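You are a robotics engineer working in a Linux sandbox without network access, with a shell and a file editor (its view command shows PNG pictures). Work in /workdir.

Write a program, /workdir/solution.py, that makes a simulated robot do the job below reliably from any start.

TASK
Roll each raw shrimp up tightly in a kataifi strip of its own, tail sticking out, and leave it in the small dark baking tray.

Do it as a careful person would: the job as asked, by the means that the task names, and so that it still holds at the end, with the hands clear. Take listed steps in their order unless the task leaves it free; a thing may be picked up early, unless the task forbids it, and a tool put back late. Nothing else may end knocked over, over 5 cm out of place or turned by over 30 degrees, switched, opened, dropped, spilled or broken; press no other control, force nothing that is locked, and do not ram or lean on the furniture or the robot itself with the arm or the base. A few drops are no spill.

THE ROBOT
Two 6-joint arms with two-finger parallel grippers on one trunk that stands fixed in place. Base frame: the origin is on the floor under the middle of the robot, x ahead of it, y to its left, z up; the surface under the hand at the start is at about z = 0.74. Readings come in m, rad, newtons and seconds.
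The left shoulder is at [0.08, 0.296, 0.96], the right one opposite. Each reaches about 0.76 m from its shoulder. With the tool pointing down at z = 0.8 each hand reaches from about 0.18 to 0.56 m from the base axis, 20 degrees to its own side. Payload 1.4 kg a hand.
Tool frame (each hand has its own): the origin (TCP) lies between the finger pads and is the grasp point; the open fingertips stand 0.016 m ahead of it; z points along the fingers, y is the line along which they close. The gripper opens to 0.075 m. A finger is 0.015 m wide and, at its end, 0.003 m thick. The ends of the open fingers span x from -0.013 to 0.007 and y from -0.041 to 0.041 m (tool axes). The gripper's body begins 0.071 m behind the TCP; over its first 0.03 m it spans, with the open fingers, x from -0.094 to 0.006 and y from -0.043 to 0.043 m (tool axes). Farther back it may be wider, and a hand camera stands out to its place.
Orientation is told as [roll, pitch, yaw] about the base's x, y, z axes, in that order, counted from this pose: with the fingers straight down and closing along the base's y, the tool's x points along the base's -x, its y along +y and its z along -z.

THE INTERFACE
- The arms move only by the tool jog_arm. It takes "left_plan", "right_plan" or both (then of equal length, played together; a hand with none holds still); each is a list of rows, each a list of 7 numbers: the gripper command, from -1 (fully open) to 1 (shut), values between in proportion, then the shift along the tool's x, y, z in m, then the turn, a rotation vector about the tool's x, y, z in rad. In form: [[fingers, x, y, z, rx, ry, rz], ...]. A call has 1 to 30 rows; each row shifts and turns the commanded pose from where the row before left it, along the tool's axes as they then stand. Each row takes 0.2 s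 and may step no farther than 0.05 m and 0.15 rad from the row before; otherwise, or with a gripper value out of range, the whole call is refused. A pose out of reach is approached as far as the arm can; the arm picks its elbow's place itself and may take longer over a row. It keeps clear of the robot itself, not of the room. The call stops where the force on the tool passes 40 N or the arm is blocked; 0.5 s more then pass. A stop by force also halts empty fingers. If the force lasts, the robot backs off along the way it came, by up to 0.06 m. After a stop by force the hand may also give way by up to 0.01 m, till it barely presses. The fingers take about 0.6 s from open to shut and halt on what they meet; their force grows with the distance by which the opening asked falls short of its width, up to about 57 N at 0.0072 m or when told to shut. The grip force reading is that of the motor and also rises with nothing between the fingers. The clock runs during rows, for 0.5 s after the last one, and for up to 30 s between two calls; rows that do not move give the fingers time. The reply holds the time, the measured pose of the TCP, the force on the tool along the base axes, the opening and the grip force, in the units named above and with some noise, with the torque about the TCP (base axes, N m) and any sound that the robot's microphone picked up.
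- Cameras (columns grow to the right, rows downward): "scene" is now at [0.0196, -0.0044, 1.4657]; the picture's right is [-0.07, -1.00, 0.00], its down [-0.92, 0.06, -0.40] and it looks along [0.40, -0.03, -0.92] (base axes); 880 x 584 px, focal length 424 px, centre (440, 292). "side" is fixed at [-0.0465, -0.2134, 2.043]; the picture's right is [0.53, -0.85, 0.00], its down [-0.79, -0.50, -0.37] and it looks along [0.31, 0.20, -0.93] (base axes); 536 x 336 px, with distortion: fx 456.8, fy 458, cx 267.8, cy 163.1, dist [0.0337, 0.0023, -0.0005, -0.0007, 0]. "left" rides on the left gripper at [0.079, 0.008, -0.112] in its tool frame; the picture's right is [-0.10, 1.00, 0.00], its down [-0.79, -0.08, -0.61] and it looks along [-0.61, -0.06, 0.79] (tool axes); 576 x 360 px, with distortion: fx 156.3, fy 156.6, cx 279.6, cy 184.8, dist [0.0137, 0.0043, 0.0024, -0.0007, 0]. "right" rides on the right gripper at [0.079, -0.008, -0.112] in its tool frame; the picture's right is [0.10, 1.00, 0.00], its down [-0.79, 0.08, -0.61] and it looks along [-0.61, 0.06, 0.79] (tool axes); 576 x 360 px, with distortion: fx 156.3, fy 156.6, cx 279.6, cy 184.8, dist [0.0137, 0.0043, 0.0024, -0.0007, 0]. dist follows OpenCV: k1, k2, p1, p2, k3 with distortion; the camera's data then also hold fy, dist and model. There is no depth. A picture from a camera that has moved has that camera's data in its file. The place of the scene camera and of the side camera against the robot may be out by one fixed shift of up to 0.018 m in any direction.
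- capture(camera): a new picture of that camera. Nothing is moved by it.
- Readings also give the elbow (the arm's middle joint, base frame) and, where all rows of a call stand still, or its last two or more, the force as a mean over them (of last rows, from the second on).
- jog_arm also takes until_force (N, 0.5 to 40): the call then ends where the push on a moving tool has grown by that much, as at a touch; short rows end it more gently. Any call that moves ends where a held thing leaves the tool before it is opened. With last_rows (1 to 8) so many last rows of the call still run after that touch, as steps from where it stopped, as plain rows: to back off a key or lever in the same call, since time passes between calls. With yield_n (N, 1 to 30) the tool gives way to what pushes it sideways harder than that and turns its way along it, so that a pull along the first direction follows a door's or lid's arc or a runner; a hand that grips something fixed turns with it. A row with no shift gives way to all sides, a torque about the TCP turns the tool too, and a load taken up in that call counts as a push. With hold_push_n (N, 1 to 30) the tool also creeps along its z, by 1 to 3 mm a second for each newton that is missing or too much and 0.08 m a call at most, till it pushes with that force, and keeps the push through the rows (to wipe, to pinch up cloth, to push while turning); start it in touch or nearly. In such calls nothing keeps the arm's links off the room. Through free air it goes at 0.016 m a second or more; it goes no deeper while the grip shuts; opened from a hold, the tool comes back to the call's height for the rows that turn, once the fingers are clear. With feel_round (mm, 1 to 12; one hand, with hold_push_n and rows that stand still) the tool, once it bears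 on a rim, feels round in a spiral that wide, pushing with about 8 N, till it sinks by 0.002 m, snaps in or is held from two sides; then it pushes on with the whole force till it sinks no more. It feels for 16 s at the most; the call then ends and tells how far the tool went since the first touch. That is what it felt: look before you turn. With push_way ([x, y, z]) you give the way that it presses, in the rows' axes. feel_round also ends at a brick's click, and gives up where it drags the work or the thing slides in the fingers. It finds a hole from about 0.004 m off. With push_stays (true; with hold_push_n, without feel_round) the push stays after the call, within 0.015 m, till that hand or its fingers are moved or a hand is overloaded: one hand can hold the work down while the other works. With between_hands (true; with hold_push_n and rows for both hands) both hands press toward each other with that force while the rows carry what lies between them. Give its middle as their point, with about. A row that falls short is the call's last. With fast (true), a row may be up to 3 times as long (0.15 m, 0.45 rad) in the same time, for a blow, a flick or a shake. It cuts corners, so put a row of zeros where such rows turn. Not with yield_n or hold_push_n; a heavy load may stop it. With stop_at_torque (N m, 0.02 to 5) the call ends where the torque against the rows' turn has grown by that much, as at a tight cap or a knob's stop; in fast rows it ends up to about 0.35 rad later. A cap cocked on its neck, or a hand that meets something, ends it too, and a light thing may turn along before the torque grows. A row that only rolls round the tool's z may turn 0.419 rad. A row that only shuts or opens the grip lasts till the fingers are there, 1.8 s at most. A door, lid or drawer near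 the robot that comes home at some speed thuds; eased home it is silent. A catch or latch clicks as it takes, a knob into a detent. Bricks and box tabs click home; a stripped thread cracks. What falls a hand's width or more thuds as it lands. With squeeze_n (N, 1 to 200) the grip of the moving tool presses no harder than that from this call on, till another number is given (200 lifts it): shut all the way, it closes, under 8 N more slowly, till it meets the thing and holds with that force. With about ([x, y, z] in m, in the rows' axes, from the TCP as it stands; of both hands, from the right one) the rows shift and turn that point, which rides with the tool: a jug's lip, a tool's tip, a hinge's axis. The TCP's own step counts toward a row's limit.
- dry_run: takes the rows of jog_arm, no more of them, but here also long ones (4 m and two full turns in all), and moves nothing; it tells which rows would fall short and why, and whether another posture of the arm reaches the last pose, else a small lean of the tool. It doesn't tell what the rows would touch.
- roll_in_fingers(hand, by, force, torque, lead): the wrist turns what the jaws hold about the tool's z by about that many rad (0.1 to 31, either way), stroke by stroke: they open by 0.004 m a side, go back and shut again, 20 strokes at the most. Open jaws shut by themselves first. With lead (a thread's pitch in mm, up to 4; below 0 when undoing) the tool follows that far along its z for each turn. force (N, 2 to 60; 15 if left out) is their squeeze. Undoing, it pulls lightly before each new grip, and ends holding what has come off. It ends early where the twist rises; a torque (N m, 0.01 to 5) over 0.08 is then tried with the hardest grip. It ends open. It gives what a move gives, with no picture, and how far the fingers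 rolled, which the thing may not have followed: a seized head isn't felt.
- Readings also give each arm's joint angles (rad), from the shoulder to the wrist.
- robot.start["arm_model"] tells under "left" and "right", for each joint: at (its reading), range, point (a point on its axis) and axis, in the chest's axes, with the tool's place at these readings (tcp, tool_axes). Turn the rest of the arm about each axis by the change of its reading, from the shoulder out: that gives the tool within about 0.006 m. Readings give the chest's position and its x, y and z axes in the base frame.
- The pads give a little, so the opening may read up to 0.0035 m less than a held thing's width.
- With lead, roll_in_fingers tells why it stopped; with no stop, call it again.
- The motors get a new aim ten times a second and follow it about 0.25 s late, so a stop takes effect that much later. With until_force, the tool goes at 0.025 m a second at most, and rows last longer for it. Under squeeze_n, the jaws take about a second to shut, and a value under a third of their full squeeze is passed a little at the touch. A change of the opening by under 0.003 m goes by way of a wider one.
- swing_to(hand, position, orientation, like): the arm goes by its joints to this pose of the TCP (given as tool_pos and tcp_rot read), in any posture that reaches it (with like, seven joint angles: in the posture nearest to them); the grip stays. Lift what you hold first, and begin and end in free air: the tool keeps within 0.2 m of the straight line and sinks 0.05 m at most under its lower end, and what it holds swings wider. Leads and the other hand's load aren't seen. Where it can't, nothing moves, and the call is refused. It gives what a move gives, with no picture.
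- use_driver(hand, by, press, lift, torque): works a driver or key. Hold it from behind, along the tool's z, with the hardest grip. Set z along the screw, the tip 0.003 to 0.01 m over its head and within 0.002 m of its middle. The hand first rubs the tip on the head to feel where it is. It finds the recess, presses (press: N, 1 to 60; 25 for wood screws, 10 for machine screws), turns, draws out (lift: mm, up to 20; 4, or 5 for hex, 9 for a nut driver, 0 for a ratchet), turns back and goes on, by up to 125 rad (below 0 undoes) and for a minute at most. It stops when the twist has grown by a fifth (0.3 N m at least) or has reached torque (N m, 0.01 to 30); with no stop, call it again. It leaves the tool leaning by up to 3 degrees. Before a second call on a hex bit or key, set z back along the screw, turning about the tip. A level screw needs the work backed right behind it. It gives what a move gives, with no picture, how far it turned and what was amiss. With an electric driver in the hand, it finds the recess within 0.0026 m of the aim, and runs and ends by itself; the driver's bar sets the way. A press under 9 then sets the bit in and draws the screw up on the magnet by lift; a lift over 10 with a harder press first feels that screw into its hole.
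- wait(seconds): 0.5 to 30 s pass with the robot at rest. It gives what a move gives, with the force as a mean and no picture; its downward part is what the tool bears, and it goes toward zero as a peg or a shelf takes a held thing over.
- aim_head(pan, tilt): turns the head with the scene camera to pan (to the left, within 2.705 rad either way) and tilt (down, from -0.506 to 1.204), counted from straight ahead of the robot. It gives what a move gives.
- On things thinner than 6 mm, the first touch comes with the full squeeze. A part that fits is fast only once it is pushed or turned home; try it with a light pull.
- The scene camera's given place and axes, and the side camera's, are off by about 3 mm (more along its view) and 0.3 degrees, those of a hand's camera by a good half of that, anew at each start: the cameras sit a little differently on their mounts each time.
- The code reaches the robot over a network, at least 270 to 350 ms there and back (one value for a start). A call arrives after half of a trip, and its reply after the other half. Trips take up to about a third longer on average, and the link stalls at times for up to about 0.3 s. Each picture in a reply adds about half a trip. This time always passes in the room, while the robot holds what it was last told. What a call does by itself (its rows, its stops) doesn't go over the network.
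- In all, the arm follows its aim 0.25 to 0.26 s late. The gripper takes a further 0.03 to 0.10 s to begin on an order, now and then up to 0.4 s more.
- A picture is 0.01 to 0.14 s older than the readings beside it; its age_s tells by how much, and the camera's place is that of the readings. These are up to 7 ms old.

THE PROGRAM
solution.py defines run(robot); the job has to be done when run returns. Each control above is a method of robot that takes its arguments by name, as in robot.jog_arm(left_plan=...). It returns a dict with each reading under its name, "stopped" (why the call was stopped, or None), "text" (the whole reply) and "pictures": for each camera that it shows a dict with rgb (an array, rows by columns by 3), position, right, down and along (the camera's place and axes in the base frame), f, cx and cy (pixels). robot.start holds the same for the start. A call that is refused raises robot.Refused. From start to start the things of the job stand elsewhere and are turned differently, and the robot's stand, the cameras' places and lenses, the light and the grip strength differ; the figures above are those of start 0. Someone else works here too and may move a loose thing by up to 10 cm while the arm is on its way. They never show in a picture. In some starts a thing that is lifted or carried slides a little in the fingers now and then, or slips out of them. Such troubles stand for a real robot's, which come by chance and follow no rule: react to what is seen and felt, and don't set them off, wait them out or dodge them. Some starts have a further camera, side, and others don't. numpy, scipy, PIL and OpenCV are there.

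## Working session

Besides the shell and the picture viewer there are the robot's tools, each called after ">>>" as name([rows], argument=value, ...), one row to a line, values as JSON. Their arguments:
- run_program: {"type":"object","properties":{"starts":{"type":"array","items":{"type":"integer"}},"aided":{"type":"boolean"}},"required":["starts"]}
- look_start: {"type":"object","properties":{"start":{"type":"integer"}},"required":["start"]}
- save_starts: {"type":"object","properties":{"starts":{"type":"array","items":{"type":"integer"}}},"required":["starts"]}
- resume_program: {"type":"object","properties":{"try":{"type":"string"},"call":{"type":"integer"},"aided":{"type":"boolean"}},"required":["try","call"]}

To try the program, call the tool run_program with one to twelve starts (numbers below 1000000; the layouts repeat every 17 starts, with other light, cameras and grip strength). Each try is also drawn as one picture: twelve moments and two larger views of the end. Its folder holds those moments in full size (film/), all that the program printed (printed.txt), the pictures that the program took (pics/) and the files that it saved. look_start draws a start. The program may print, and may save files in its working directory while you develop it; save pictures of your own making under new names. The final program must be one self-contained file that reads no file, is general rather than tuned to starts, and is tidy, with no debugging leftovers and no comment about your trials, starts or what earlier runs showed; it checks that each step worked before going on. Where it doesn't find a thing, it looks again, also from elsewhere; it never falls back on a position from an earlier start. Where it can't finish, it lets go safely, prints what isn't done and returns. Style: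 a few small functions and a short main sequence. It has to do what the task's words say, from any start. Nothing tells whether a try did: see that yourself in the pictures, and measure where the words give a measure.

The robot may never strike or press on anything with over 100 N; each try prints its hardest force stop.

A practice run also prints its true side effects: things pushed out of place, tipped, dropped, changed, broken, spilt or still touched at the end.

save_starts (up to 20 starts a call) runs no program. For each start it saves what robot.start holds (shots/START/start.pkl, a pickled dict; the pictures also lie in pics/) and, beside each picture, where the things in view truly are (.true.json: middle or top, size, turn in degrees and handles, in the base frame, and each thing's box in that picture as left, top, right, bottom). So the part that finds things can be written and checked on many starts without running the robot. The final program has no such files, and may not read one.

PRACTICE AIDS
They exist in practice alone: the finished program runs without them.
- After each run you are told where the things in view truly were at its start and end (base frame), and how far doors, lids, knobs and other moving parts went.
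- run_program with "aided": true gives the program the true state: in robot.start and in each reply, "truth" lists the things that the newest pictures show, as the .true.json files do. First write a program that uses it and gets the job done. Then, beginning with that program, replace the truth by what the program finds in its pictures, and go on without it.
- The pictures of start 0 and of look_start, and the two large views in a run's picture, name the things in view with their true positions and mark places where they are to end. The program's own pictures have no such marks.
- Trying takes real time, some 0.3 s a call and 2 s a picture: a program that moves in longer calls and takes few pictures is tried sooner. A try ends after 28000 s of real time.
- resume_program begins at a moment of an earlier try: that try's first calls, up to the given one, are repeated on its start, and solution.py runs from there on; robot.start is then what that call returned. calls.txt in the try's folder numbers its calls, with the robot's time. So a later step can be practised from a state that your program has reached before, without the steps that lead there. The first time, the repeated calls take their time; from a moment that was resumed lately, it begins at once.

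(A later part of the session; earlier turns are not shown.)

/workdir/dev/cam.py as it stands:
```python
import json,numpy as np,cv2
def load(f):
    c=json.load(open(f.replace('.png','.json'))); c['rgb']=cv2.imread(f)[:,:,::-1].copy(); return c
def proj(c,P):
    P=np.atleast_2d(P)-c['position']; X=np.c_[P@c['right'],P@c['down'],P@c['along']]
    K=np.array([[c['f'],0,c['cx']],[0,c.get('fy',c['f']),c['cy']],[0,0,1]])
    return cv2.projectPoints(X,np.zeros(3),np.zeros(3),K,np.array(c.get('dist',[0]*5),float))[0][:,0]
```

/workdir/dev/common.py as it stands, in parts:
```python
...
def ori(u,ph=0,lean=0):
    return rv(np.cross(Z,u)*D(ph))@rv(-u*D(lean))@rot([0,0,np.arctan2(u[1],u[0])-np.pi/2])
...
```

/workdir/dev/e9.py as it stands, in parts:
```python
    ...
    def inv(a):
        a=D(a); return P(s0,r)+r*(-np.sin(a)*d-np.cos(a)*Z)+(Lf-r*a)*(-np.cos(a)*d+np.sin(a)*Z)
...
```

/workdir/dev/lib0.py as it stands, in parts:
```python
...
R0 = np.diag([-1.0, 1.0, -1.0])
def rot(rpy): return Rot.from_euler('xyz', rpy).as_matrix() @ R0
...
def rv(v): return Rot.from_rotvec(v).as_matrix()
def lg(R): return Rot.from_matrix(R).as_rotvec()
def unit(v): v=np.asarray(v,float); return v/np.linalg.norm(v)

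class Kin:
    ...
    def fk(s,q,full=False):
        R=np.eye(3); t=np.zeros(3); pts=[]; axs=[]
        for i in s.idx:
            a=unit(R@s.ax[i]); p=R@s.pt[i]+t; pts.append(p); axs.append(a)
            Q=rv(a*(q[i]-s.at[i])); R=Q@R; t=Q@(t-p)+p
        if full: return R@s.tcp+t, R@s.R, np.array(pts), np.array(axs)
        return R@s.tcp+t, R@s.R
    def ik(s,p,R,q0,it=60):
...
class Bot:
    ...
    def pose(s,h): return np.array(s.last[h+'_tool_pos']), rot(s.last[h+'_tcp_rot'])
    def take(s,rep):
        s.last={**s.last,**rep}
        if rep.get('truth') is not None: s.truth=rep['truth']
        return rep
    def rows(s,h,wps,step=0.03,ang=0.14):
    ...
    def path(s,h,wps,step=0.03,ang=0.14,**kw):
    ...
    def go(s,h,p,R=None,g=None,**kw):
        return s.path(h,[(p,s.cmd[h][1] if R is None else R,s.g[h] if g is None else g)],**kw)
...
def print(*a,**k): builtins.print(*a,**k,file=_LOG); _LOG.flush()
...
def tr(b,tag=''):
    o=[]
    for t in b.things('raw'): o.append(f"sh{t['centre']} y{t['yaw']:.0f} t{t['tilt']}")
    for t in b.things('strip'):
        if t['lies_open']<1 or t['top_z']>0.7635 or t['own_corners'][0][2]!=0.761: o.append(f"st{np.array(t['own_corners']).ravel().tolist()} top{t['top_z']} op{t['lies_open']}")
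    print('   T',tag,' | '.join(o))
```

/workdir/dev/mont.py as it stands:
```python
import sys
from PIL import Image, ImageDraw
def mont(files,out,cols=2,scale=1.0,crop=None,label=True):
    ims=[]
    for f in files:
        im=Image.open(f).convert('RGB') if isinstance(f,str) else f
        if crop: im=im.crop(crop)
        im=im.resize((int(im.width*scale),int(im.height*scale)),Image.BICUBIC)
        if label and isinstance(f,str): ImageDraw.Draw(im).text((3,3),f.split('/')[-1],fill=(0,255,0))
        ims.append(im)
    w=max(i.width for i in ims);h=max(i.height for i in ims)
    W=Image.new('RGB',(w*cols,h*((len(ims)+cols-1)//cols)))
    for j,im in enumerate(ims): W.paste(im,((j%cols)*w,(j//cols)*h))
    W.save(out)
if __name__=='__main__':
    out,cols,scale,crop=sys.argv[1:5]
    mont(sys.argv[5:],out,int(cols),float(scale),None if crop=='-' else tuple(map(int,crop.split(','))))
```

View /workdir/v/a.png

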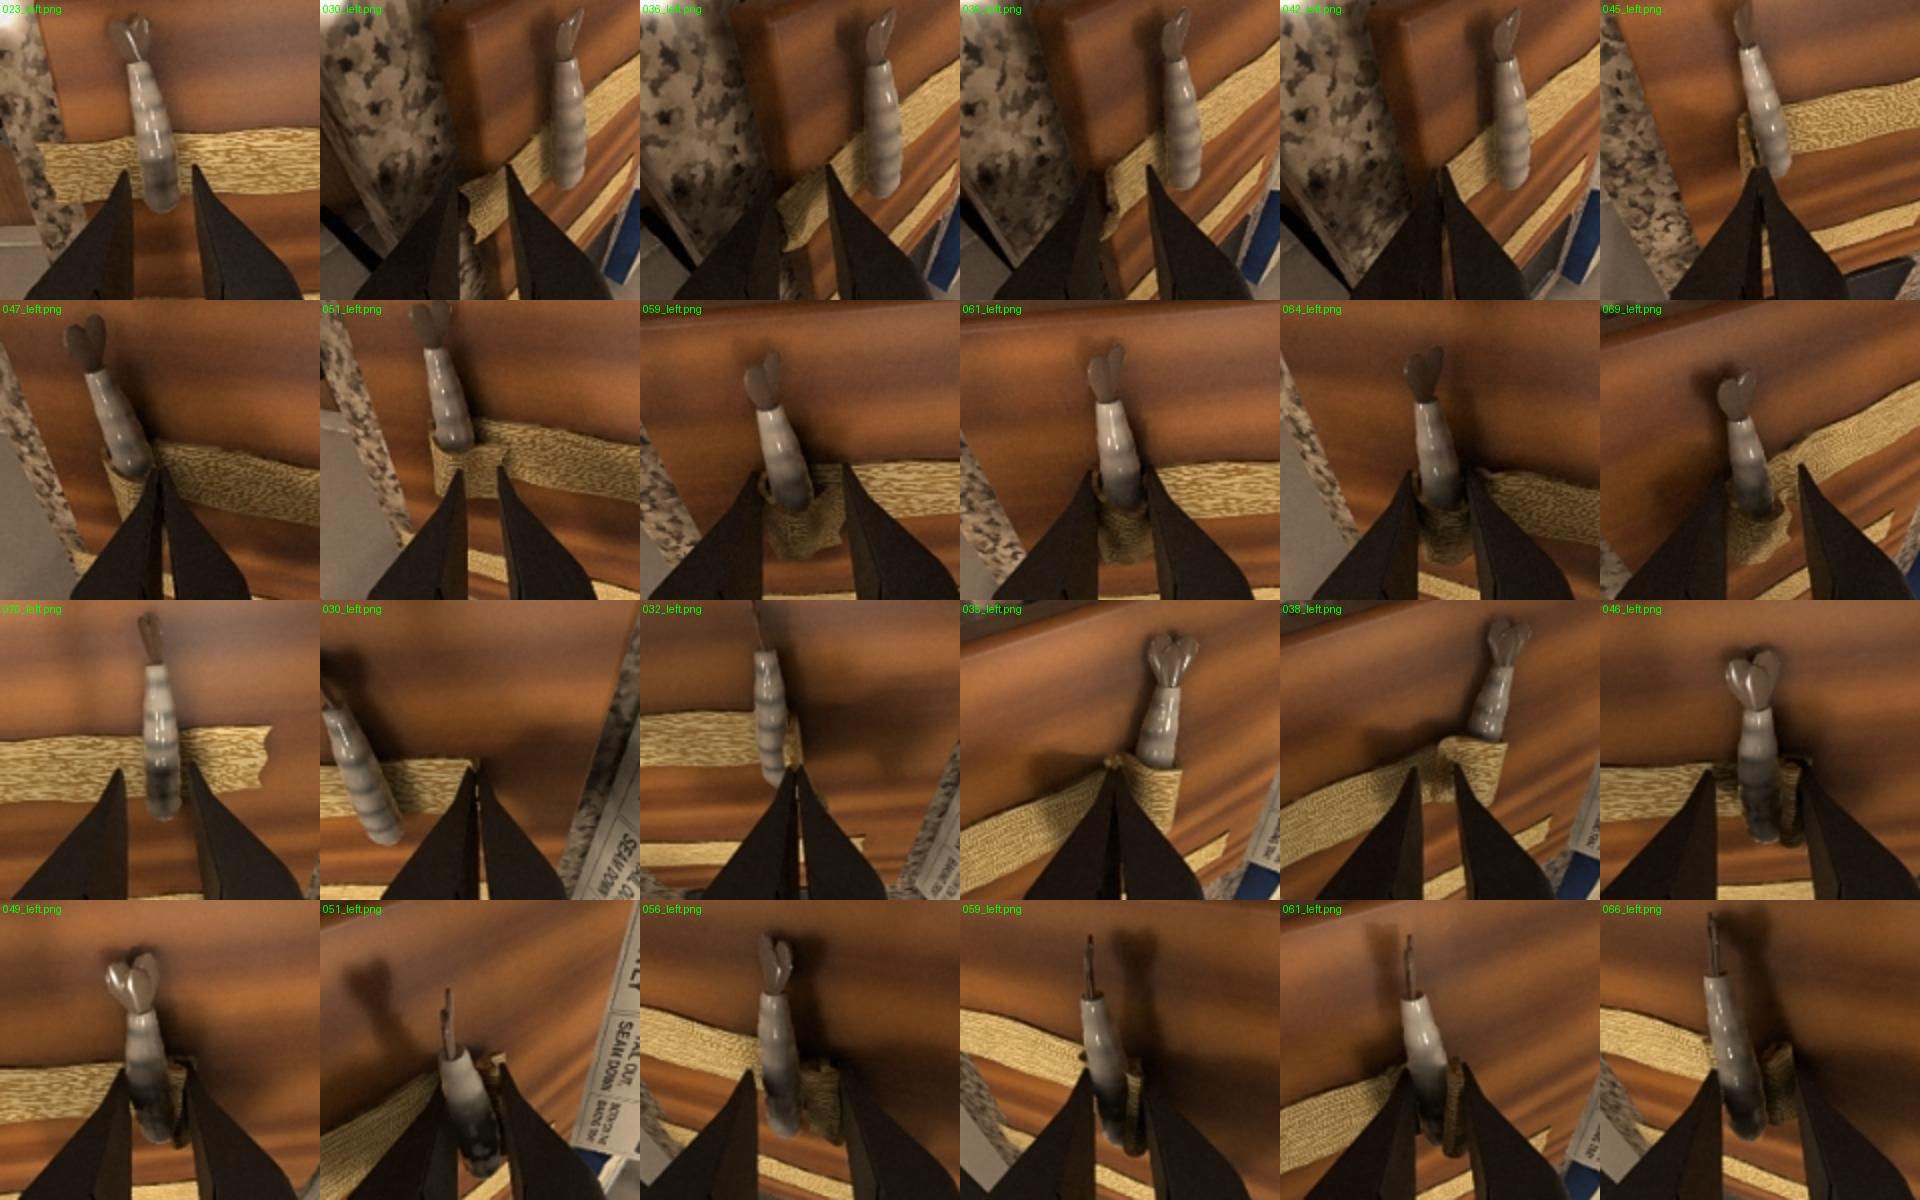

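```bash
cd /workdir; cat > dev/an4.py <<'E'
import sys,glob; sys.path.insert(0,'dev')
from cam import *
from mont import mont
from PIL import Image
fs=['runs/010_start0/pics/046_left.png','runs/010_start13/pics/052_left.png','runs/010_start15/pics/023_left.png','runs/005_start4/pics/017_left.png','shots/3/pics/000_right.png']
ims=[]
for f in fs:
    I=cv2.GaussianBlur(load(f)['rgb'].astype(np.float32),(0,0),1)+3
    a=np.log(I[...,0]/I[...,1]); b=np.log(I[...,1]/I[...,2])
    ims+=[Image.fromarray(load(f)['rgb'])]+[Image.fromarray(cv2.applyColorMap(np.clip(x*255,0,255).astype(np.uint8),cv2.COLORMAP_TURBO)[...,::-1].copy()) for x in (a,b)]
mont(ims,'v/a.png',3,0.9)
E
python3 dev/an4.py
```

```text
(no output)
```

View /workdir/v/a.png

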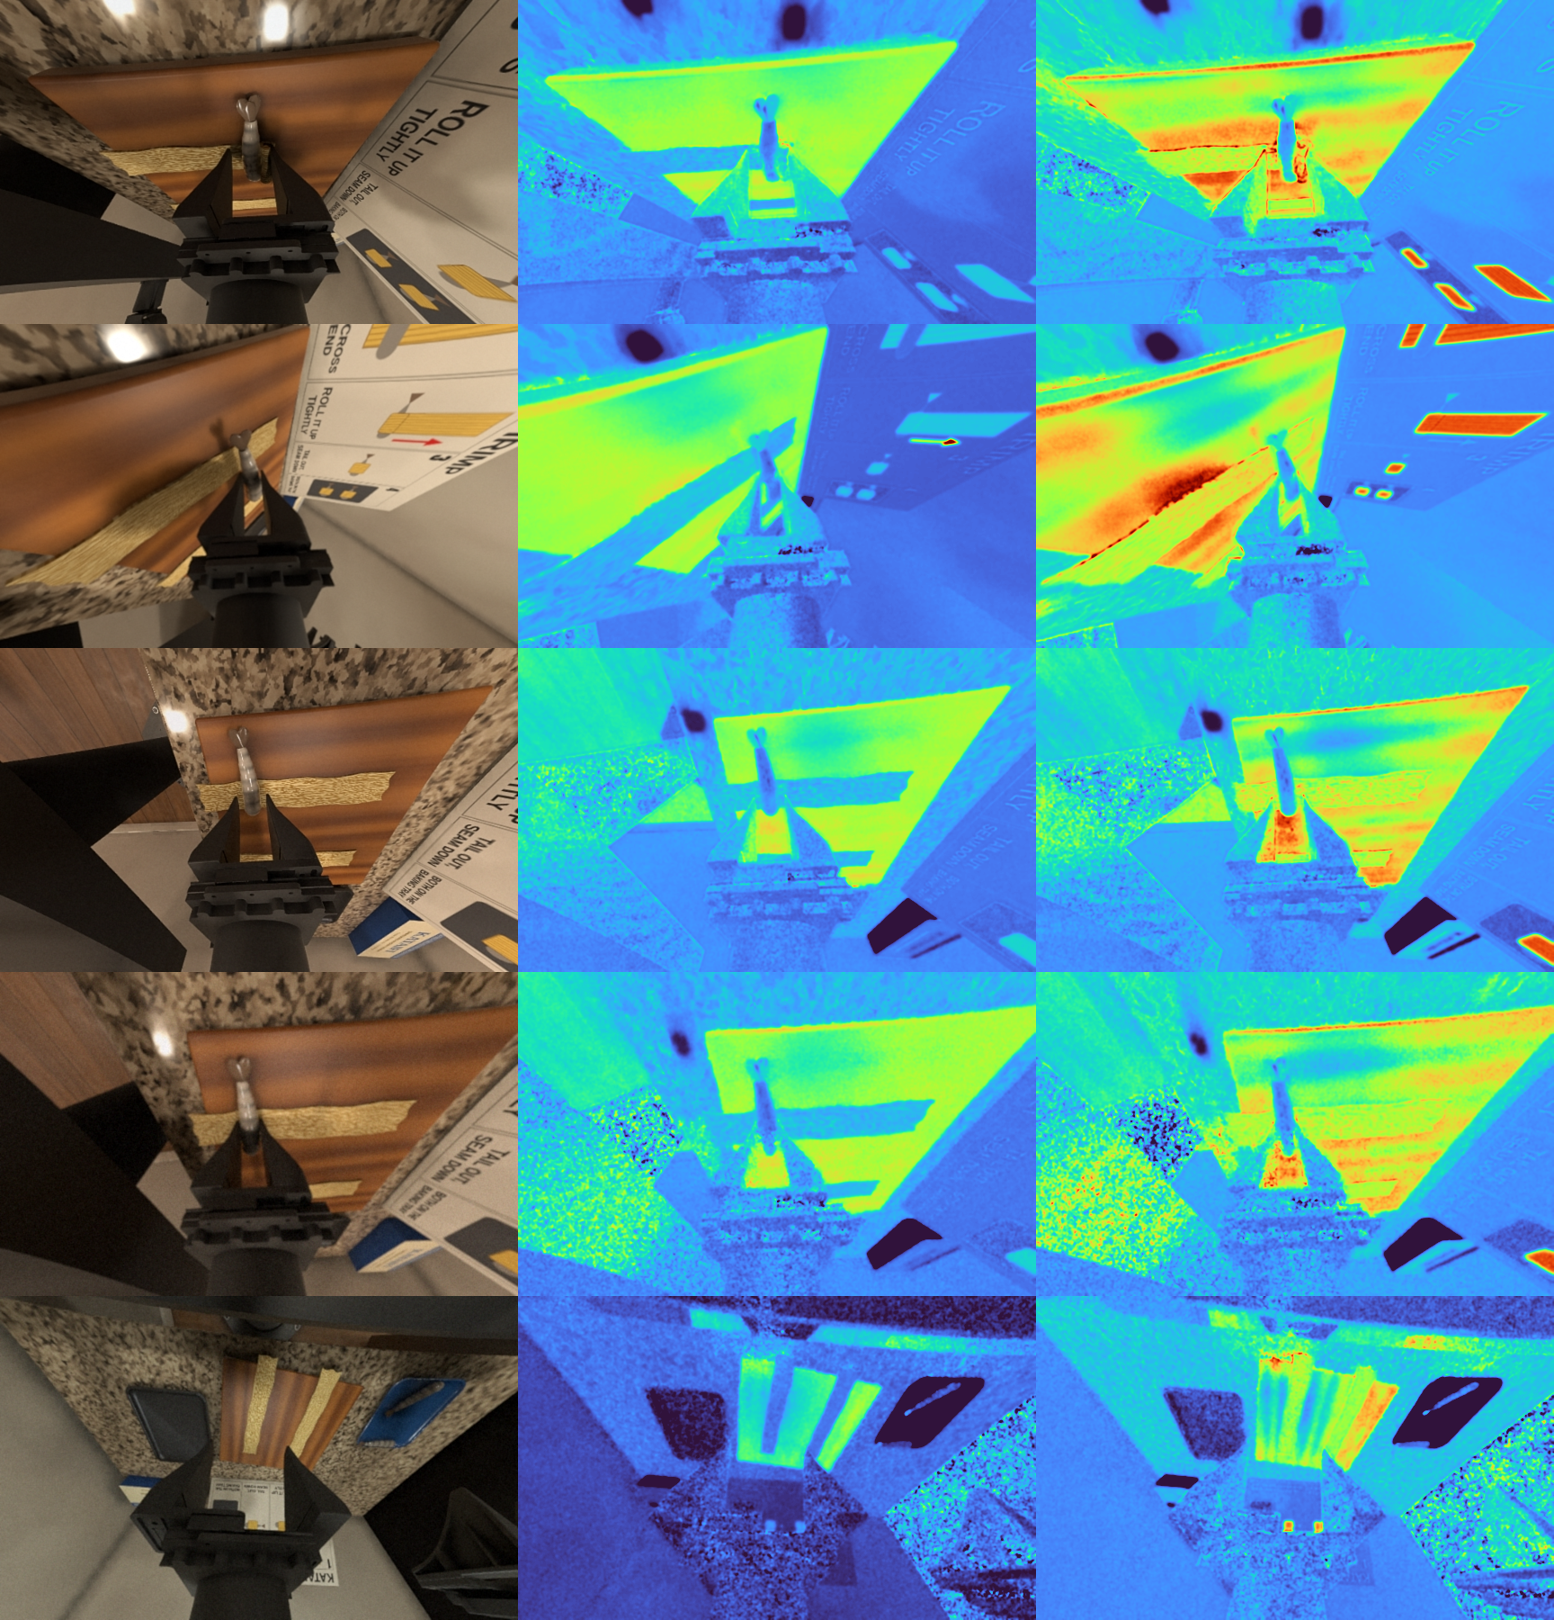

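```bash
cd /workdir; cat > dev/fit.py <<'E'
import sys,glob,json,pickle; sys.path.insert(0,'/workdir/dev')
from cam import *
from lib0 import rv,lg,unit,Kin,rot,Z
from scipy.spatial import cKDTree
from scipy.ndimage import map_coordinates
CAM={'left':(np.array([0.079,0.008,-0.112]),np.array([[-0.10,1.00,0],[-0.79,-0.08,-0.61],[-0.61,-0.06,0.79]]).T)}
def Kof(c): return np.array([[c['f'],0,c['cx']],[0,c.get('fy',c['f']),c['cy']],[0,0,1]]),np.array(c.get('dist',[0]*5),float)
def camR(c):
    u,_,vt=np.linalg.svd(np.array([c['right'],c['down'],c['along']]).T); return u@vt
def wood_edges(c):
    I=cv2.GaussianBlur(c['rgb'].astype(np.float32),(0,0),1.0)+3
    a=np.log(I[...,0]/I[...,1]); lum=I.mean(2)
    ok=lum>22
    lo=np.percentile(a[lum>60],20); hi=np.percentile(a[lum>40],92); th=lo+0.55*(hi-lo)
    m=((a>th)&ok).astype(np.uint8); m=cv2.morphologyEx(m,cv2.MORPH_OPEN,np.ones((3,3)))
    cs,_=cv2.findContours(m,cv2.RETR_LIST,cv2.CHAIN_APPROX_NONE)
    s=cv2.GaussianBlur(m.astype(np.float32),(0,0),2.0); gy,gx=np.gradient(s)
    p=np.vstack([k[:,0] for k in cs if len(k)>40])[::2]
    p=p[(p[:,0]>4)&(p[:,1]>4)&(p[:,0]<a.shape[1]-5)&(p[:,1]<a.shape[0]-5)]
    n=-np.c_[gx[p[:,1],p[:,0]],gy[p[:,1],p[:,0]]]; n/=np.linalg.norm(n,axis=1)[:,None]+1e-9
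    t=np.arange(-5,5.1,0.5); q=p[:,None]+t[None,:,None]*n[:,None]
    A=map_coordinates(a,[q[...,1],q[...,0]],order=1,mode='nearest'); Lm=map_coordinates(lum,[q[...,1],q[...,0]],order=1,mode='nearest')
    hi_,lo_=A[:,:4].mean(1),A[:,-4:].mean(1); good=(hi_-lo_>0.12)&(Lm[:,-4:].mean(1)>35)
    R=map_coordinates(I[...,0],[q[...,1],q[...,0]],order=1,mode='nearest');G_=map_coordinates(I[...,1],[q[...,1],q[...,0]],order=1,mode='nearest')
    X=R-G_*np.exp(lo_)[:,None]
    fr=np.clip(X/np.maximum(X[:,2:6].mean(1),1e-3)[:,None],0,1); off=fr[:,4:-2].sum(1)*0.5-3.25
    p=(p+off[:,None]*n)[good]; n=n[good]
    K,d=Kof(c); un=lambda p: cv2.undistortPoints(p[:,None].astype(np.float64),K,d)[:,0]
    x=un(p); nn=un(p+n)-x; nn/=np.linalg.norm(nn,axis=1)[:,None]
    return x,nn,p
def segs(board,strips,cpos):
    ctr,yaw=board; Rz=rv([0,0,yaw]); k=[np.r_[ctr,0]+Rz@[x*.13,y*.15,0] for x,y in((-1,-1),(1,-1),(1,1),(-1,1))]
    S=[]
    for i in range(4):
        a,b=k[i],k[(i+1)%4]; out=unit(np.cross(b-a,Z)); z=0.7405 if (cpos-a)@out>0 else 0.7612
        S.append((a+z*Z,b+z*Z,out,1.0))
    for s in strips:
        s=np.array(s,float); s[:,2]=0.763; m=s.mean(0)
        for i in (1,2,3):
            a,b=s[i],s[(i+1)%4]; out=unit(np.cross(b-a,Z)); out*=np.sign((m-a)@out); S.append((a,b,out,0.35))
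    return S
def fit(c,board,strips,p0=None,R0=None,dbg=None):
    x,n,pix=wood_edges(c); f=c['f']
    pr,Rr=np.array(c['position']),camR(c); p=pr if p0 is None else p0; R=Rr if R0 is None else R0
    for sig in (25,25,18,12,8,5,4,3,2,2,1.5,1.5):
        S=segs(board,strips,p); rays=np.c_[x,np.ones(len(x))]@R.T
        best=np.full(len(x),1e9); J=np.zeros((len(x),6)); res=np.zeros(len(x)); W=np.zeros(len(x))
        for a,b,out,w in S:
            N=np.cross(a-p,b-p); N*=np.sign(N@out)if abs(N@out)>1e-9 else 1; Nc=R.T@N; sc=np.hypot(*Nc[:2])
            r=f*(rays@N)/sc; cosn=n@Nc[:2]/sc
            t=(a[2]-p[2])/np.minimum(rays[:,2],-1e-3); Q=p+rays*t[:,None]; s=(Q-a)@(b-a)/((b-a)@(b-a)); L=np.linalg.norm(b-a)
            mg=sig*1.0e-3/L
            cost=np.where((cosn>0.85)&(s>-mg)&(s<1+mg),np.abs(r),1e9); k=cost<best; best[k]=cost[k]; res[k]=r[k]; W[k]=w
            Jr=np.cross(rays,N)*f/sc
            sg=np.sign(np.cross(a-p,b-p)@N); Jp=sg*np.cross(rays,b-a)*f/sc
            J[k]=np.c_[Jp,Jr][k]
        w=W**2/(1+(res/sig)**2)**2*(best<1e8)/max(1,sig/1.5)**2/8
        Pm=np.diag([1/0.015**2]*3+[1/0.1**2]*3); e=np.r_[p-pr,lg(R@Rr.T)]
        H=J.T@(J*w[:,None])+Pm; d=-np.linalg.solve(H,J.T@(w*res)+Pm@e)
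        p=p+d[:3]; R=rv(d[3:])@R
    inl=(best<2.5); 
    if dbg is not None:
        im=cv2.resize(c['rgb'],None,fx=1.5,fy=1.5); c2=dict(c,position=p,right=R[:,0],down=R[:,1],along=R[:,2])
        for a,b,_,_ in S:
            P=np.linspace(a,b,30); P=P[(P-p)@R[:,2]>0.4*np.linalg.norm(P-p,axis=1)]
            if len(P)>1: cv2.polylines(im,[(proj(c2,P)*1.5+0.75).astype(np.int32)],False,(0,255,0),1)
        for q,i in zip(pix,inl): im[int(q[1]*1.5+.75),int(q[0]*1.5+.75)]=(0,255,255) if i else (255,0,255)
        dbg.append(im)
    return p,R,inl.sum(),np.linalg.inv(H)
def truth_of(n):
    T={}
    for f in glob.glob(f'/workdir/shots/{n%17}/pics/*.true.json'):
        for t in json.load(open(f))['things']: T[(t['name'],tuple(t.get('centre',t.get('top'))))]=t
    g=lambda s:[t for k,t in T.items() if s in k[0] and 'centre' in t]
    b=g('board')[0]; st=sorted(g('strip'),key=lambda t:-t['centre'][1])
    dv=np.array(st[0]['centre'])-st[1]['centre']
    return (np.array(b['centre'][:2]),np.radians(b['yaw']+90)),[t['own_corners'] for t in st]
if __name__=='__main__':
    from mont import mont; from PIL import Image
    run=sys.argv[1]; n=int(run.split('start')[1]); board,strips=truth_of(n); dbg=[]
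    st=pickle.load(open(f'shots/{n%17}/start.pkl','rb')); K=Kin(st['arm_model']['left'],np.array(st['chest position']))
    c0=st['pictures']['left']; Rt=rot(st['left_tcp_rot']); Rc=Rt.T@camR(c0); pc=Rt.T@(np.array(c0['position'])-st['left_tool_pos'])
    q=np.array(st['left_joint angles'])
    for f in sorted(glob.glob(run+'/pics/*left.png'))[1:int(sys.argv[2])]:
        c=load(f); p,R,ni,C=fit(c,board,strips,dbg=dbg)
        Rr=camR(c)@Rc.T; tr=np.array(c['position'])-Rr@pc; Rt=R@Rc.T; tt=p-Rt@pc
        qr,_=K.ik(tr,Rr,[0.5,0.8,0,1.5,0.8,1.5,0]); qt,_=K.ik(tt,Rt,qr); i=K.idx
        print(f[-12:-9],ni,'tcp',tr.round(3),'d',((tt-tr)*1000).round(1),'rot',np.degrees(lg(Rt@Rr.T)).round(1),'q',np.degrees(qr[i]).round(0),'dq',np.degrees(qt-qr)[i].round(1))
    mont([Image.fromarray(i[:420,60:804]) for i in dbg[:6]],'v/a.png',2)
E
python3 dev/fit.py runs/010_start0 10; python3 dev/fit.py runs/010_start15 13; python3 dev/fit.py runs/008_start12 12; python3 dev/fit.py runs/010_start13 11
```

```text
020 482 tcp [0.388 0.09  0.806] d [ 3.3  4.1 -4.1] rot [0.5 1.2 1.9] q [ 38.  39.  92.  48.  91. -53.] dq [-1.   1.8 -1.9  1.4 -0.3  0.9]
030 441 tcp [0.44  0.097 0.782] d [-1.6  3.9  2.1] rot [ 0.1 -0.   1. ] q [ 28.  44.  89.  40.  77. -62.] dq [-0.3 -0.9  1.1 -0.4  0.1  0.7]
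032 473 tcp [0.401 0.098 0.822] d [ 1.2  5.2 -1.9] rot [0.2 1.3 1.7] q [ 30.  32.  98.  42.  77. -60.] dq [-0.9  0.8 -0.9  1.1 -0.3  0.9]
035 391 tcp [0.347 0.106 0.788] d [-1.2  4.5 -3.8] rot [-0.1  1.7  1.3] q [ 44.  18. 142. -11.  99. -54.] dq [-0.9  0.4 -0.4  1.3 -0.8  1. ]
038 362 tcp [0.334 0.108 0.806] d [ 0.4  6.4 -3.4] rot [0.  2.2 1.8] q [ 45.  13. 142.  -4.  99. -54.] dq [-1.5  0.5 -0.9  2.1 -1.2  1. ]
046 369 tcp [0.374 0.098 0.783] d [ 3.5  5.5 -2.3] rot [0.5 2.1 2.3] q [ 33.  31. 111.  28.  79. -57.] dq [-1.3  1.7 -2.4  2.5 -0.5  1.2]
049 393 tcp [0.376 0.098 0.783] d [ 5.   5.1 -2.4] rot [0.3 2.3 2.2] q [ 33.  31. 111.  27.  79. -57.] dq [-1.5  2.  -2.9  2.9 -0.9  0.8]
051 284 tcp [0.361 0.099 0.788] d [ 1.6  7.6 -2.2] rot [-0.3  1.8  0.6] q [ 47.  22. 146. -28. 106. -56.] dq [-1.9 -0.6 -0.   1.6 -2.  -0.1]
056 352 tcp [0.377 0.097 0.785] d [-2.1  3.9  1.4] rot [ 0.5 -0.5  2.4] q [ 28.  50.  80.  63.  66. -64.] dq [-0.4 -1.8  2.7 -2.2  0.2  2.3]
023 534 tcp [0.37  0.047 0.808] d [2.6 8.7 0.3] rot [ 4.3 -0.6  0.4] q [ 44.  43.  85.  51.  90. -43.] dq [ 0.2  1.8 -2.3  3.1  3.5  0.7]
030 290 tcp [0.299 0.054 0.773] d [ 9.7 11.7 -3.1] rot [ 4.  -0.5  3. ] q [ 65.  29. 145. -31. 123. -40.] dq [-1.5  1.7 -2.6  4.3  2.6  0.1]
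036 308 tcp [0.314 0.052 0.772] d [ 5.4 10.1 -4.8] rot [ 3.9 -0.3  3. ] q [ 62.  30. 143. -29. 121. -42.] dq [-0.5  2.  -2.7  4.5  3.1  0.9]
039 314 tcp [0.315 0.055 0.784] d [ 3.6  9.4 -3.4] rot [ 4.  -0.1  2.8] q [ 62.  26. 144. -28. 120. -42.] dq [-0.2  1.5 -2.6  5.2  3.1  1.1]
042 303 tcp [0.31  0.055 0.779] d [ 3.4 10.4 -2.2] rot [ 3.9 -0.2  3.2] q [ 63.  28. 144. -30. 121. -42.] dq [-0.2  1.2 -2.6  5.6  3.3  1.6]
045 451 tcp [0.363 0.054 0.828] d [-1.9 10.3 -2.8] rot [4.2 0.3 2.1] q [ 44.  22. 116.  20.  91. -45.] dq [ 0.5  1.3 -1.5  3.4  3.6  1.5]
047 458 tcp [0.408 0.055 0.793] d [ 0.2 10.   3.4] rot [4.2 1.6 1. ] q [ 31.  55.  67.  63.  68. -55.] dq [-0.2  2.2 -4.5  5.4  2.6  1.3]
051 483 tcp [0.415 0.057 0.814] d [-1.2  8.7  3.7] rot [4.2 1.7 0.5] q [ 30.  57.  60.  71.  67. -56.] dq [ 0.   2.6 -5.2  5.8  2.6  1.1]
059 463 tcp [0.39  0.057 0.783] d [-2.1 10.8  0.5] rot [4.5 1.5 2.2] q [ 36.  38.  99.  33.  79. -51.] dq [ 0.1  1.4 -2.7  4.8  3.   1.9]
061 469 tcp [0.392 0.057 0.783] d [-1.2 11.7  1.3] rot [4.4 1.6 2.2] q [ 36.  38.  99.  32.  79. -51.] dq [-0.1  1.4 -2.9  5.1  2.9  1.6]
064 357 tcp [0.409 0.053 0.785] d [-1.1  9.   3.3] rot [4.1 0.9 0.5] q [ 30.  60.  61.  69.  65. -56.] dq [ 0.1  1.3 -3.   4.   3.   1.3]
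069 366 tcp [0.39  0.058 0.789] d [-1.   9.8 -0.7] rot [4.2 0.4 2.9] q [ 46.  28. 126.  -7. 102. -49.] dq [ 0.5  1.  -2.3  4.9  4.   1.6]
047 520 tcp [0.468 0.17  0.805] d [-0.7  1.2  3.4] rot [-0.9 -0.5  1.3] q [ 23.  46.  80.  54.  90. -67.] dq [-0.4 -1.1  1.  -0.7 -0.6  0.9]
053 444 tcp [0.524 0.179 0.779] d [0.3 5.3 3.9] rot [-0.5 -0.5  1.5] q [ 15.  55.  69.  52.  76. -75.] dq [-0.8 -1.3  1.5 -1.  -0.3  0.8]
056 459 tcp [0.523 0.18  0.779] d [0.4 4.7 3.9] rot [-0.6 -0.4  1.4] q [ 15.  56.  68.  53.  76. -75.] dq [-0.7 -1.2  1.3 -0.9 -0.4  0.7]
059 457 tcp [0.521 0.179 0.785] d [0.6 5.  2.7] rot [-0.5 -0.2  1.4] q [ 15.  54.  68.  54.  76. -75.] dq [-0.8 -0.9  1.  -0.7 -0.4  0.7]
061 426 tcp [0.467 0.179 0.835] d [0.2 5.9 4.8] rot [-0.6 -0.5  1.6] q [ 16.  38.  85.  53.  76. -74.] dq [-1.  -1.3  1.  -0.5 -0.4  0.7]
064 418 tcp [0.419 0.179 0.794] d [-3.3  6.6  8.3] rot [-1.4 -0.1  1.3] q [ 23.  20. 134.  -4.  86. -70.] dq [-1.2 -2.7  1.4  0.6 -1.   0.7]
066 396 tcp [0.411 0.179 0.793] d [-3.7  6.5  8. ] rot [-1.3 -0.2  1.4] q [ 24.  19. 137.  -6.  86. -69.] dq [-1.1 -2.8  1.6  0.4 -0.8  0.8]
068 406 tcp [0.406 0.177 0.825] d [-3.5  5.8  8.4] rot [-1.3  0.   1.2] q [ 24.  12. 137.   0.  87. -69.] dq [-1.1 -2.7  0.9  1.2 -0.9  0.7]
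071 405 tcp [0.458 0.165 0.822] d [0.1 6.  6.4] rot [-0.3 -0.1  1.3] q [ 11.  35.  97.  40.  56. -76.] dq [-0.9 -1.2  0.5  0.3 -0.2  0.5]
021 573 tcp [0.413 0.173 0.807] d [ 0.3 -9.1  5.6] rot [-2.8 -4.5  1.7] q [ 26.  35.  99.  46.  90. -66.] dq [ 0.9 -3.9  4.7 -6.2 -0.3  2.6]
031 425 tcp [0.462 0.183 0.777] d [ 2.9 -3.7  4.7] rot [-1.4 -4.3  1.5] q [ 16.  43.  91.  42.  76. -75.] dq [ 0.3 -3.4  5.3 -6.8 -0.   1.9]
034 525 tcp [0.42  0.182 0.829] d [ 1.4 -1.9  8.5] rot [-2.  -5.3  1.6] q [ 18.  29. 102.  45.  75. -74.] dq [ 0.1 -5.   6.  -7.  -0.   1.8]
036 467 tcp [0.379 0.181 0.79 ] d [-6.8 -2.7 23.1] rot [-3.3 -4.6  1. ] q [ 27.  15. 152. -25.  90. -70.] dq [ 1.3 -6.5  4.9 -4.   0.8  2.2]
040 478 tcp [0.371 0.179 0.811] d [-7.6 -3.8 22.9] rot [-3.6 -4.5  1. ] q [ 28.   8. 153. -21.  90. -69.] dq [ 1.6 -7.1  4.4 -2.9  1.1  2.6]
047 473 tcp [0.411 0.184 0.783] d [ 1.7 -3.2  9.3] rot [-2.  -5.   1.2] q [ 18.  33. 109.  34.  75. -72.] dq [ 0.2 -4.6  5.6 -6.7 -0.2  1.6]
049 433 tcp [0.412 0.184 0.782] d [ 4.  -3.4  9.1] rot [-1.9 -4.5  1.7] q [ 18.  33. 109.  33.  76. -72.] dq [ 0.2 -3.8  4.3 -5.8 -0.1  2. ]
052 461 tcp [0.399 0.181 0.78 ] d [-7.6 -0.6 24. ] rot [-3.1 -4.4  0.8] q [ 26.  22. 151. -35.  90. -71.] dq [ 0.9 -5.9  5.2 -4.7  0.6  1.8]
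057 447 tcp [0.426 0.179 0.784] d [11.  -3.6  0.7] rot [-2.  -5.7  2. ] q [ 16.  50.  80.  63.  70. -78.] dq [-0.3 -3.7  5.5 -8.3 -0.7  1.8]
060 441 tcp [0.434 0.179 0.781] d [11.4 -3.7  0.5] rot [-1.9 -5.6  1.9] q [ 16.  50.  80.  61.  70. -78.] dq [-0.2 -3.5  5.3 -8.3 -0.5  1.7]
```

View /workdir/v/a.png

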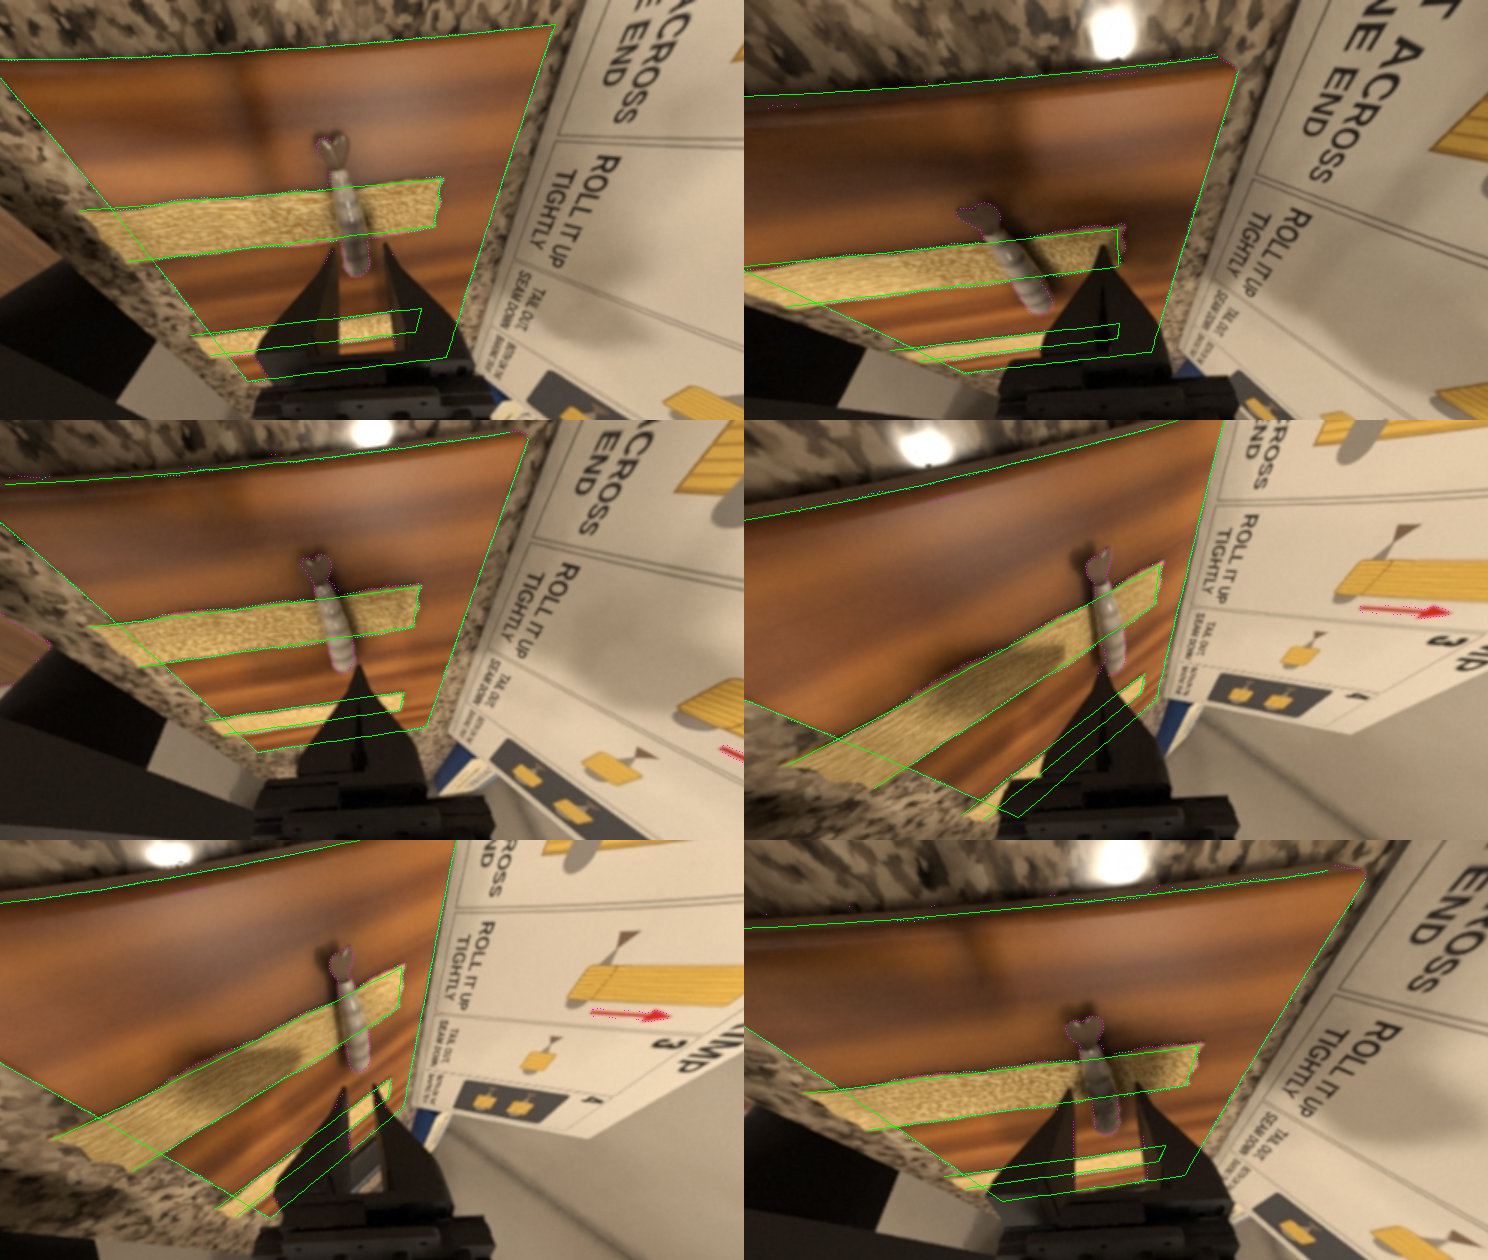

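```bash
cd /workdir/dev; cat > e10.py <<'E'
def run(robot):
    b=Bot(robot); L='left'; s=robot.start; K=Kin(s['arm_model'][L],np.array(s['chest position'])); u=np.array([1.0,0,0]); out=[]
    b.go('right',[0.28,-0.30,1.01],rot([0,0,0]),step=0.05)
    b.go(L,[0.33,0.15,0.90],ori(u,-10,15),step=0.05)
    q,_=K.ik(*b.cmd[L],s['left_joint angles']); q0=q.copy()
    def play(qs,tag,**kw):
        nonlocal q
        p,R=b.cmd[L]; rows=[]
        for x in qs:
            p1,R1=K.fk(x); rows.append([-1.0,*map(float,R.T@(p1-p)),*map(float,lg(R.T@R1))]); p,R=p1,R1
        r=[robot.jog_arm(left_plan=rows,**kw)]; b.take(r[0]); b.cmd[L]=(p,R)
        r.append(robot.wait(seconds=0.5))
        if r[0]['stopped'] or 'short' in r[0]['text']: print(tag,r[0]['text']); b.take(r[1]); b.cmd[L]=b.pose(L)
        out.append((tag,np.array([q]+list(qs)),[(x['time_s'],x['left_joint angles'],x['left_wrist_force'],x['left_tool_pos'],x['left_tcp_rot']) for x in r],r[0]['stopped'])); q=qs[-1]
        pickle.dump(out,open('id.pkl','wb'))
    for j in (0,1,3,4,5,6):
        for v,n in ((0.015,6),(0.05,3),(0.1,2)):
            e=np.eye(7)[j]*(1 if j not in(1,) else -1)
            play([q0+e*v*k for k in range(1,n+1)],f'j{j} {v}')
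            play([q0+e*v*k for k in range(n-1,-1,-1)],f'j{j} {-v}')
    for j in (4,5,6):
        e=np.eye(7)[j]*(-1 if j==4 else 1); v=0.3
        play([q0+e*v*k for k in (1,2)],f'j{j} fast',fast=True); play([q0+e*v*k for k in (1,0)],f'j{j} -fast',fast=True)
    P=np.array([0.36,0.13,0.84]); ph=-10
    b.go(L,P,ori(u,-10,15)); q,_=K.ik(*b.cmd[L],q)
    for tgt,st in ((30,8),(-35,8),(30,4),(-35,4),(-20,4),(0,4),(15,4),(30,4),(15,4),(0,4),(-20,4),(-35,4),(-20,8),(0,8),(15,8),(30,8),(15,8),(0,8),(-20,8),(-35,8)):
        n=int(np.ceil(abs(tgt-ph)/st)); qs=[]; x=q
        for a in np.linspace(ph,tgt,n+1)[1:]: x,_=K.ik(P,ori(u,a,15),x); qs.append(x)
        play(qs,f'tilt {tgt} {st}'); ph=tgt
E
cat lib0.py common.py e10.py > ../solution.py
```

```text
(no output)
```

>>> run_program(starts=[1,13,15])

```text
start 1: the program ran to its end; ended at 192 s after 127 calls; force stops 0; side effects: none; picture: runs/011_start1/film.png
truly, at the start (base frame, m): small dark baking tray top [0.49, -0.285, 0.744], turned -90.0 degrees; buttered kataifi strip middle [0.483, 0.05, 0.763], its own corners [[0.368, 0.068, 0.761], [0.368, 0.028, 0.761], [0.599, 0.034, 0.763], [0.598, 0.07, 0.763]], 100% lying open; buttered kataifi strip middle [0.484, -0.08, 0.763], its own corners [[0.368, -0.062, 0.761], [0.371, -0.099, 0.761], [0.598, -0.097, 0.763], [0.6, -0.058, 0.763]], 100% lying open; straightened raw shrimp middle [0.324, 0.179, 0.75], turned -88.0 degrees; straightened raw shrimp middle [0.537, 0.289, 0.755], turned -134.0 degrees; pastry board middle [0.515, -0.015, 0.751], turned -89.0 degrees; small dark baking tray middle [0.49, -0.285, 0.747], turned -90.0 degrees; blue shrimp dish middle [0.536, 0.257, 0.746], turned -112.0 degrees
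truly, at the end (base frame, m): small dark baking tray top [0.49, -0.285, 0.744], turned -90.0 degrees; buttered kataifi strip middle [0.483, 0.05, 0.763], its own corners [[0.368, 0.068, 0.761], [0.368, 0.028, 0.761], [0.599, 0.034, 0.763], [0.598, 0.07, 0.763]], 100% lying open; buttered kataifi strip middle [0.484, -0.08, 0.763], its own corners [[0.368, -0.062, 0.761], [0.371, -0.099, 0.761], [0.598, -0.097, 0.763], [0.6, -0.058, 0.763]], 100% lying open; straightened raw shrimp middle [0.324, 0.179, 0.75], turned -88.0 degrees; straightened raw shrimp middle [0.537, 0.289, 0.755], turned -134.0 degrees; blue shrimp dish middle [0.536, 0.257, 0.746], turned -112.0 degrees; pastry board middle [0.515, -0.015, 0.751], turned -89.0 degrees; small dark baking tray middle [0.49, -0.285, 0.747], turned -90.0 degrees; recipe leaflet middle [0.761, -0.013, 0.873], turned -91.0 degrees

start 13: the program ran to its end; ended at 190 s after 127 calls; force stops 0; side effects: none; picture: runs/011_start13/film.png
truly, at the start (base frame, m): small dark baking tray top [0.39, -0.185, 0.744], turned -90.0 degrees; buttered kataifi strip middle [0.36, 0.178, 0.763], its own corners [[0.245, 0.201, 0.761], [0.244, 0.161, 0.761], [0.475, 0.157, 0.763], [0.476, 0.192, 0.763]], 100% lying open; buttered kataifi strip middle [0.355, 0.048, 0.763], its own corners [[0.24, 0.071, 0.761], [0.241, 0.034, 0.761], [0.468, 0.025, 0.763], [0.472, 0.064, 0.763]], 100% lying open; straightened raw shrimp middle [0.335, 0.368, 0.756], turned -42.0 degrees; straightened raw shrimp middle [0.426, 0.38, 0.755], turned -85.0 degrees; pastry board middle [0.388, 0.112, 0.751], turned -92.0 degrees; blue shrimp dish middle [0.392, 0.376, 0.746], turned -81.0 degrees; small dark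 baking tray middle [0.39, -0.185, 0.747], turned -90.0 degrees; recipe leaflet middle [0.65, 0.107, 0.873], turned -88.0 degrees
truly, at the end (base frame, m): small dark baking tray top [0.39, -0.185, 0.744], turned -90.0 degrees; buttered kataifi strip middle [0.36, 0.178, 0.763], its own corners [[0.245, 0.201, 0.761], [0.244, 0.161, 0.761], [0.475, 0.157, 0.763], [0.476, 0.192, 0.763]], 100% lying open; buttered kataifi strip middle [0.355, 0.048, 0.763], its own corners [[0.24, 0.071, 0.761], [0.241, 0.034, 0.761], [0.468, 0.025, 0.763], [0.472, 0.064, 0.763]], 100% lying open; straightened raw shrimp middle [0.335, 0.368, 0.756], turned -42.0 degrees; straightened raw shrimp middle [0.426, 0.38, 0.755], turned -85.0 degrees; pastry board middle [0.388, 0.112, 0.751], turned -92.0 degrees; blue shrimp dish middle [0.392, 0.376, 0.746], turned -81.0 degrees; recipe leaflet middle [0.65, 0.107, 0.873], turned -88.0 degrees; small dark baking tray middle [0.39, -0.185, 0.747], turned -90.0 degrees; sealed dough carton middle [0.65, -0.278, 0.765], turned -94.0 degrees

start 15: the program ran to its end; ended at 192 s after 127 calls; force stops 0; side effects: none; picture: runs/011_start15/film.png
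truly, at the start (base frame, m): small dark baking tray top [0.49, -0.285, 0.744], turned -90.0 degrees; buttered kataifi strip middle [0.424, 0.05, 0.763], its own corners [[0.308, 0.066, 0.761], [0.309, 0.026, 0.761], [0.54, 0.036, 0.763], [0.539, 0.072, 0.763]], 100% lying open; buttered kataifi strip middle [0.427, -0.08, 0.763], its own corners [[0.311, -0.064, 0.761], [0.314, -0.101, 0.761], [0.541, -0.095, 0.763], [0.543, -0.056, 0.763]], 100% lying open; straightened raw shrimp middle [0.409, 0.26, 0.755], turned 48.0 degrees; straightened raw shrimp middle [0.615, 0.235, 0.75], turned 66.0 degrees; pastry board middle [0.457, -0.014, 0.751], turned -88.0 degrees; blue shrimp dish middle [0.437, 0.282, 0.746], turned -107.0 degrees; small dark baking tray middle [0.49, -0.285, 0.747], turned -90.0 degrees; recipe leaflet middle [0.759, 0.0, 0.873], turned -90.0 degrees
truly, at the end (base frame, m): small dark baking tray top [0.49, -0.285, 0.744], turned -90.0 degrees; buttered kataifi strip middle [0.424, 0.05, 0.763], its own corners [[0.308, 0.066, 0.761], [0.309, 0.026, 0.761], [0.54, 0.036, 0.763], [0.539, 0.072, 0.763]], 100% lying open; buttered kataifi strip middle [0.427, -0.08, 0.763], its own corners [[0.311, -0.064, 0.761], [0.314, -0.101, 0.761], [0.541, -0.095, 0.763], [0.543, -0.056, 0.763]], 100% lying open; straightened raw shrimp middle [0.409, 0.26, 0.755], turned 48.0 degrees; straightened raw shrimp middle [0.615, 0.235, 0.75], turned 66.0 degrees; blue shrimp dish middle [0.437, 0.282, 0.746], turned -107.0 degrees; pastry board middle [0.457, -0.014, 0.751], turned -88.0 degrees; small dark baking tray middle [0.49, -0.285, 0.747], turned -90.0 degrees; recipe leaflet middle [0.759, 0.0, 0.873], turned -90.0 degrees
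```

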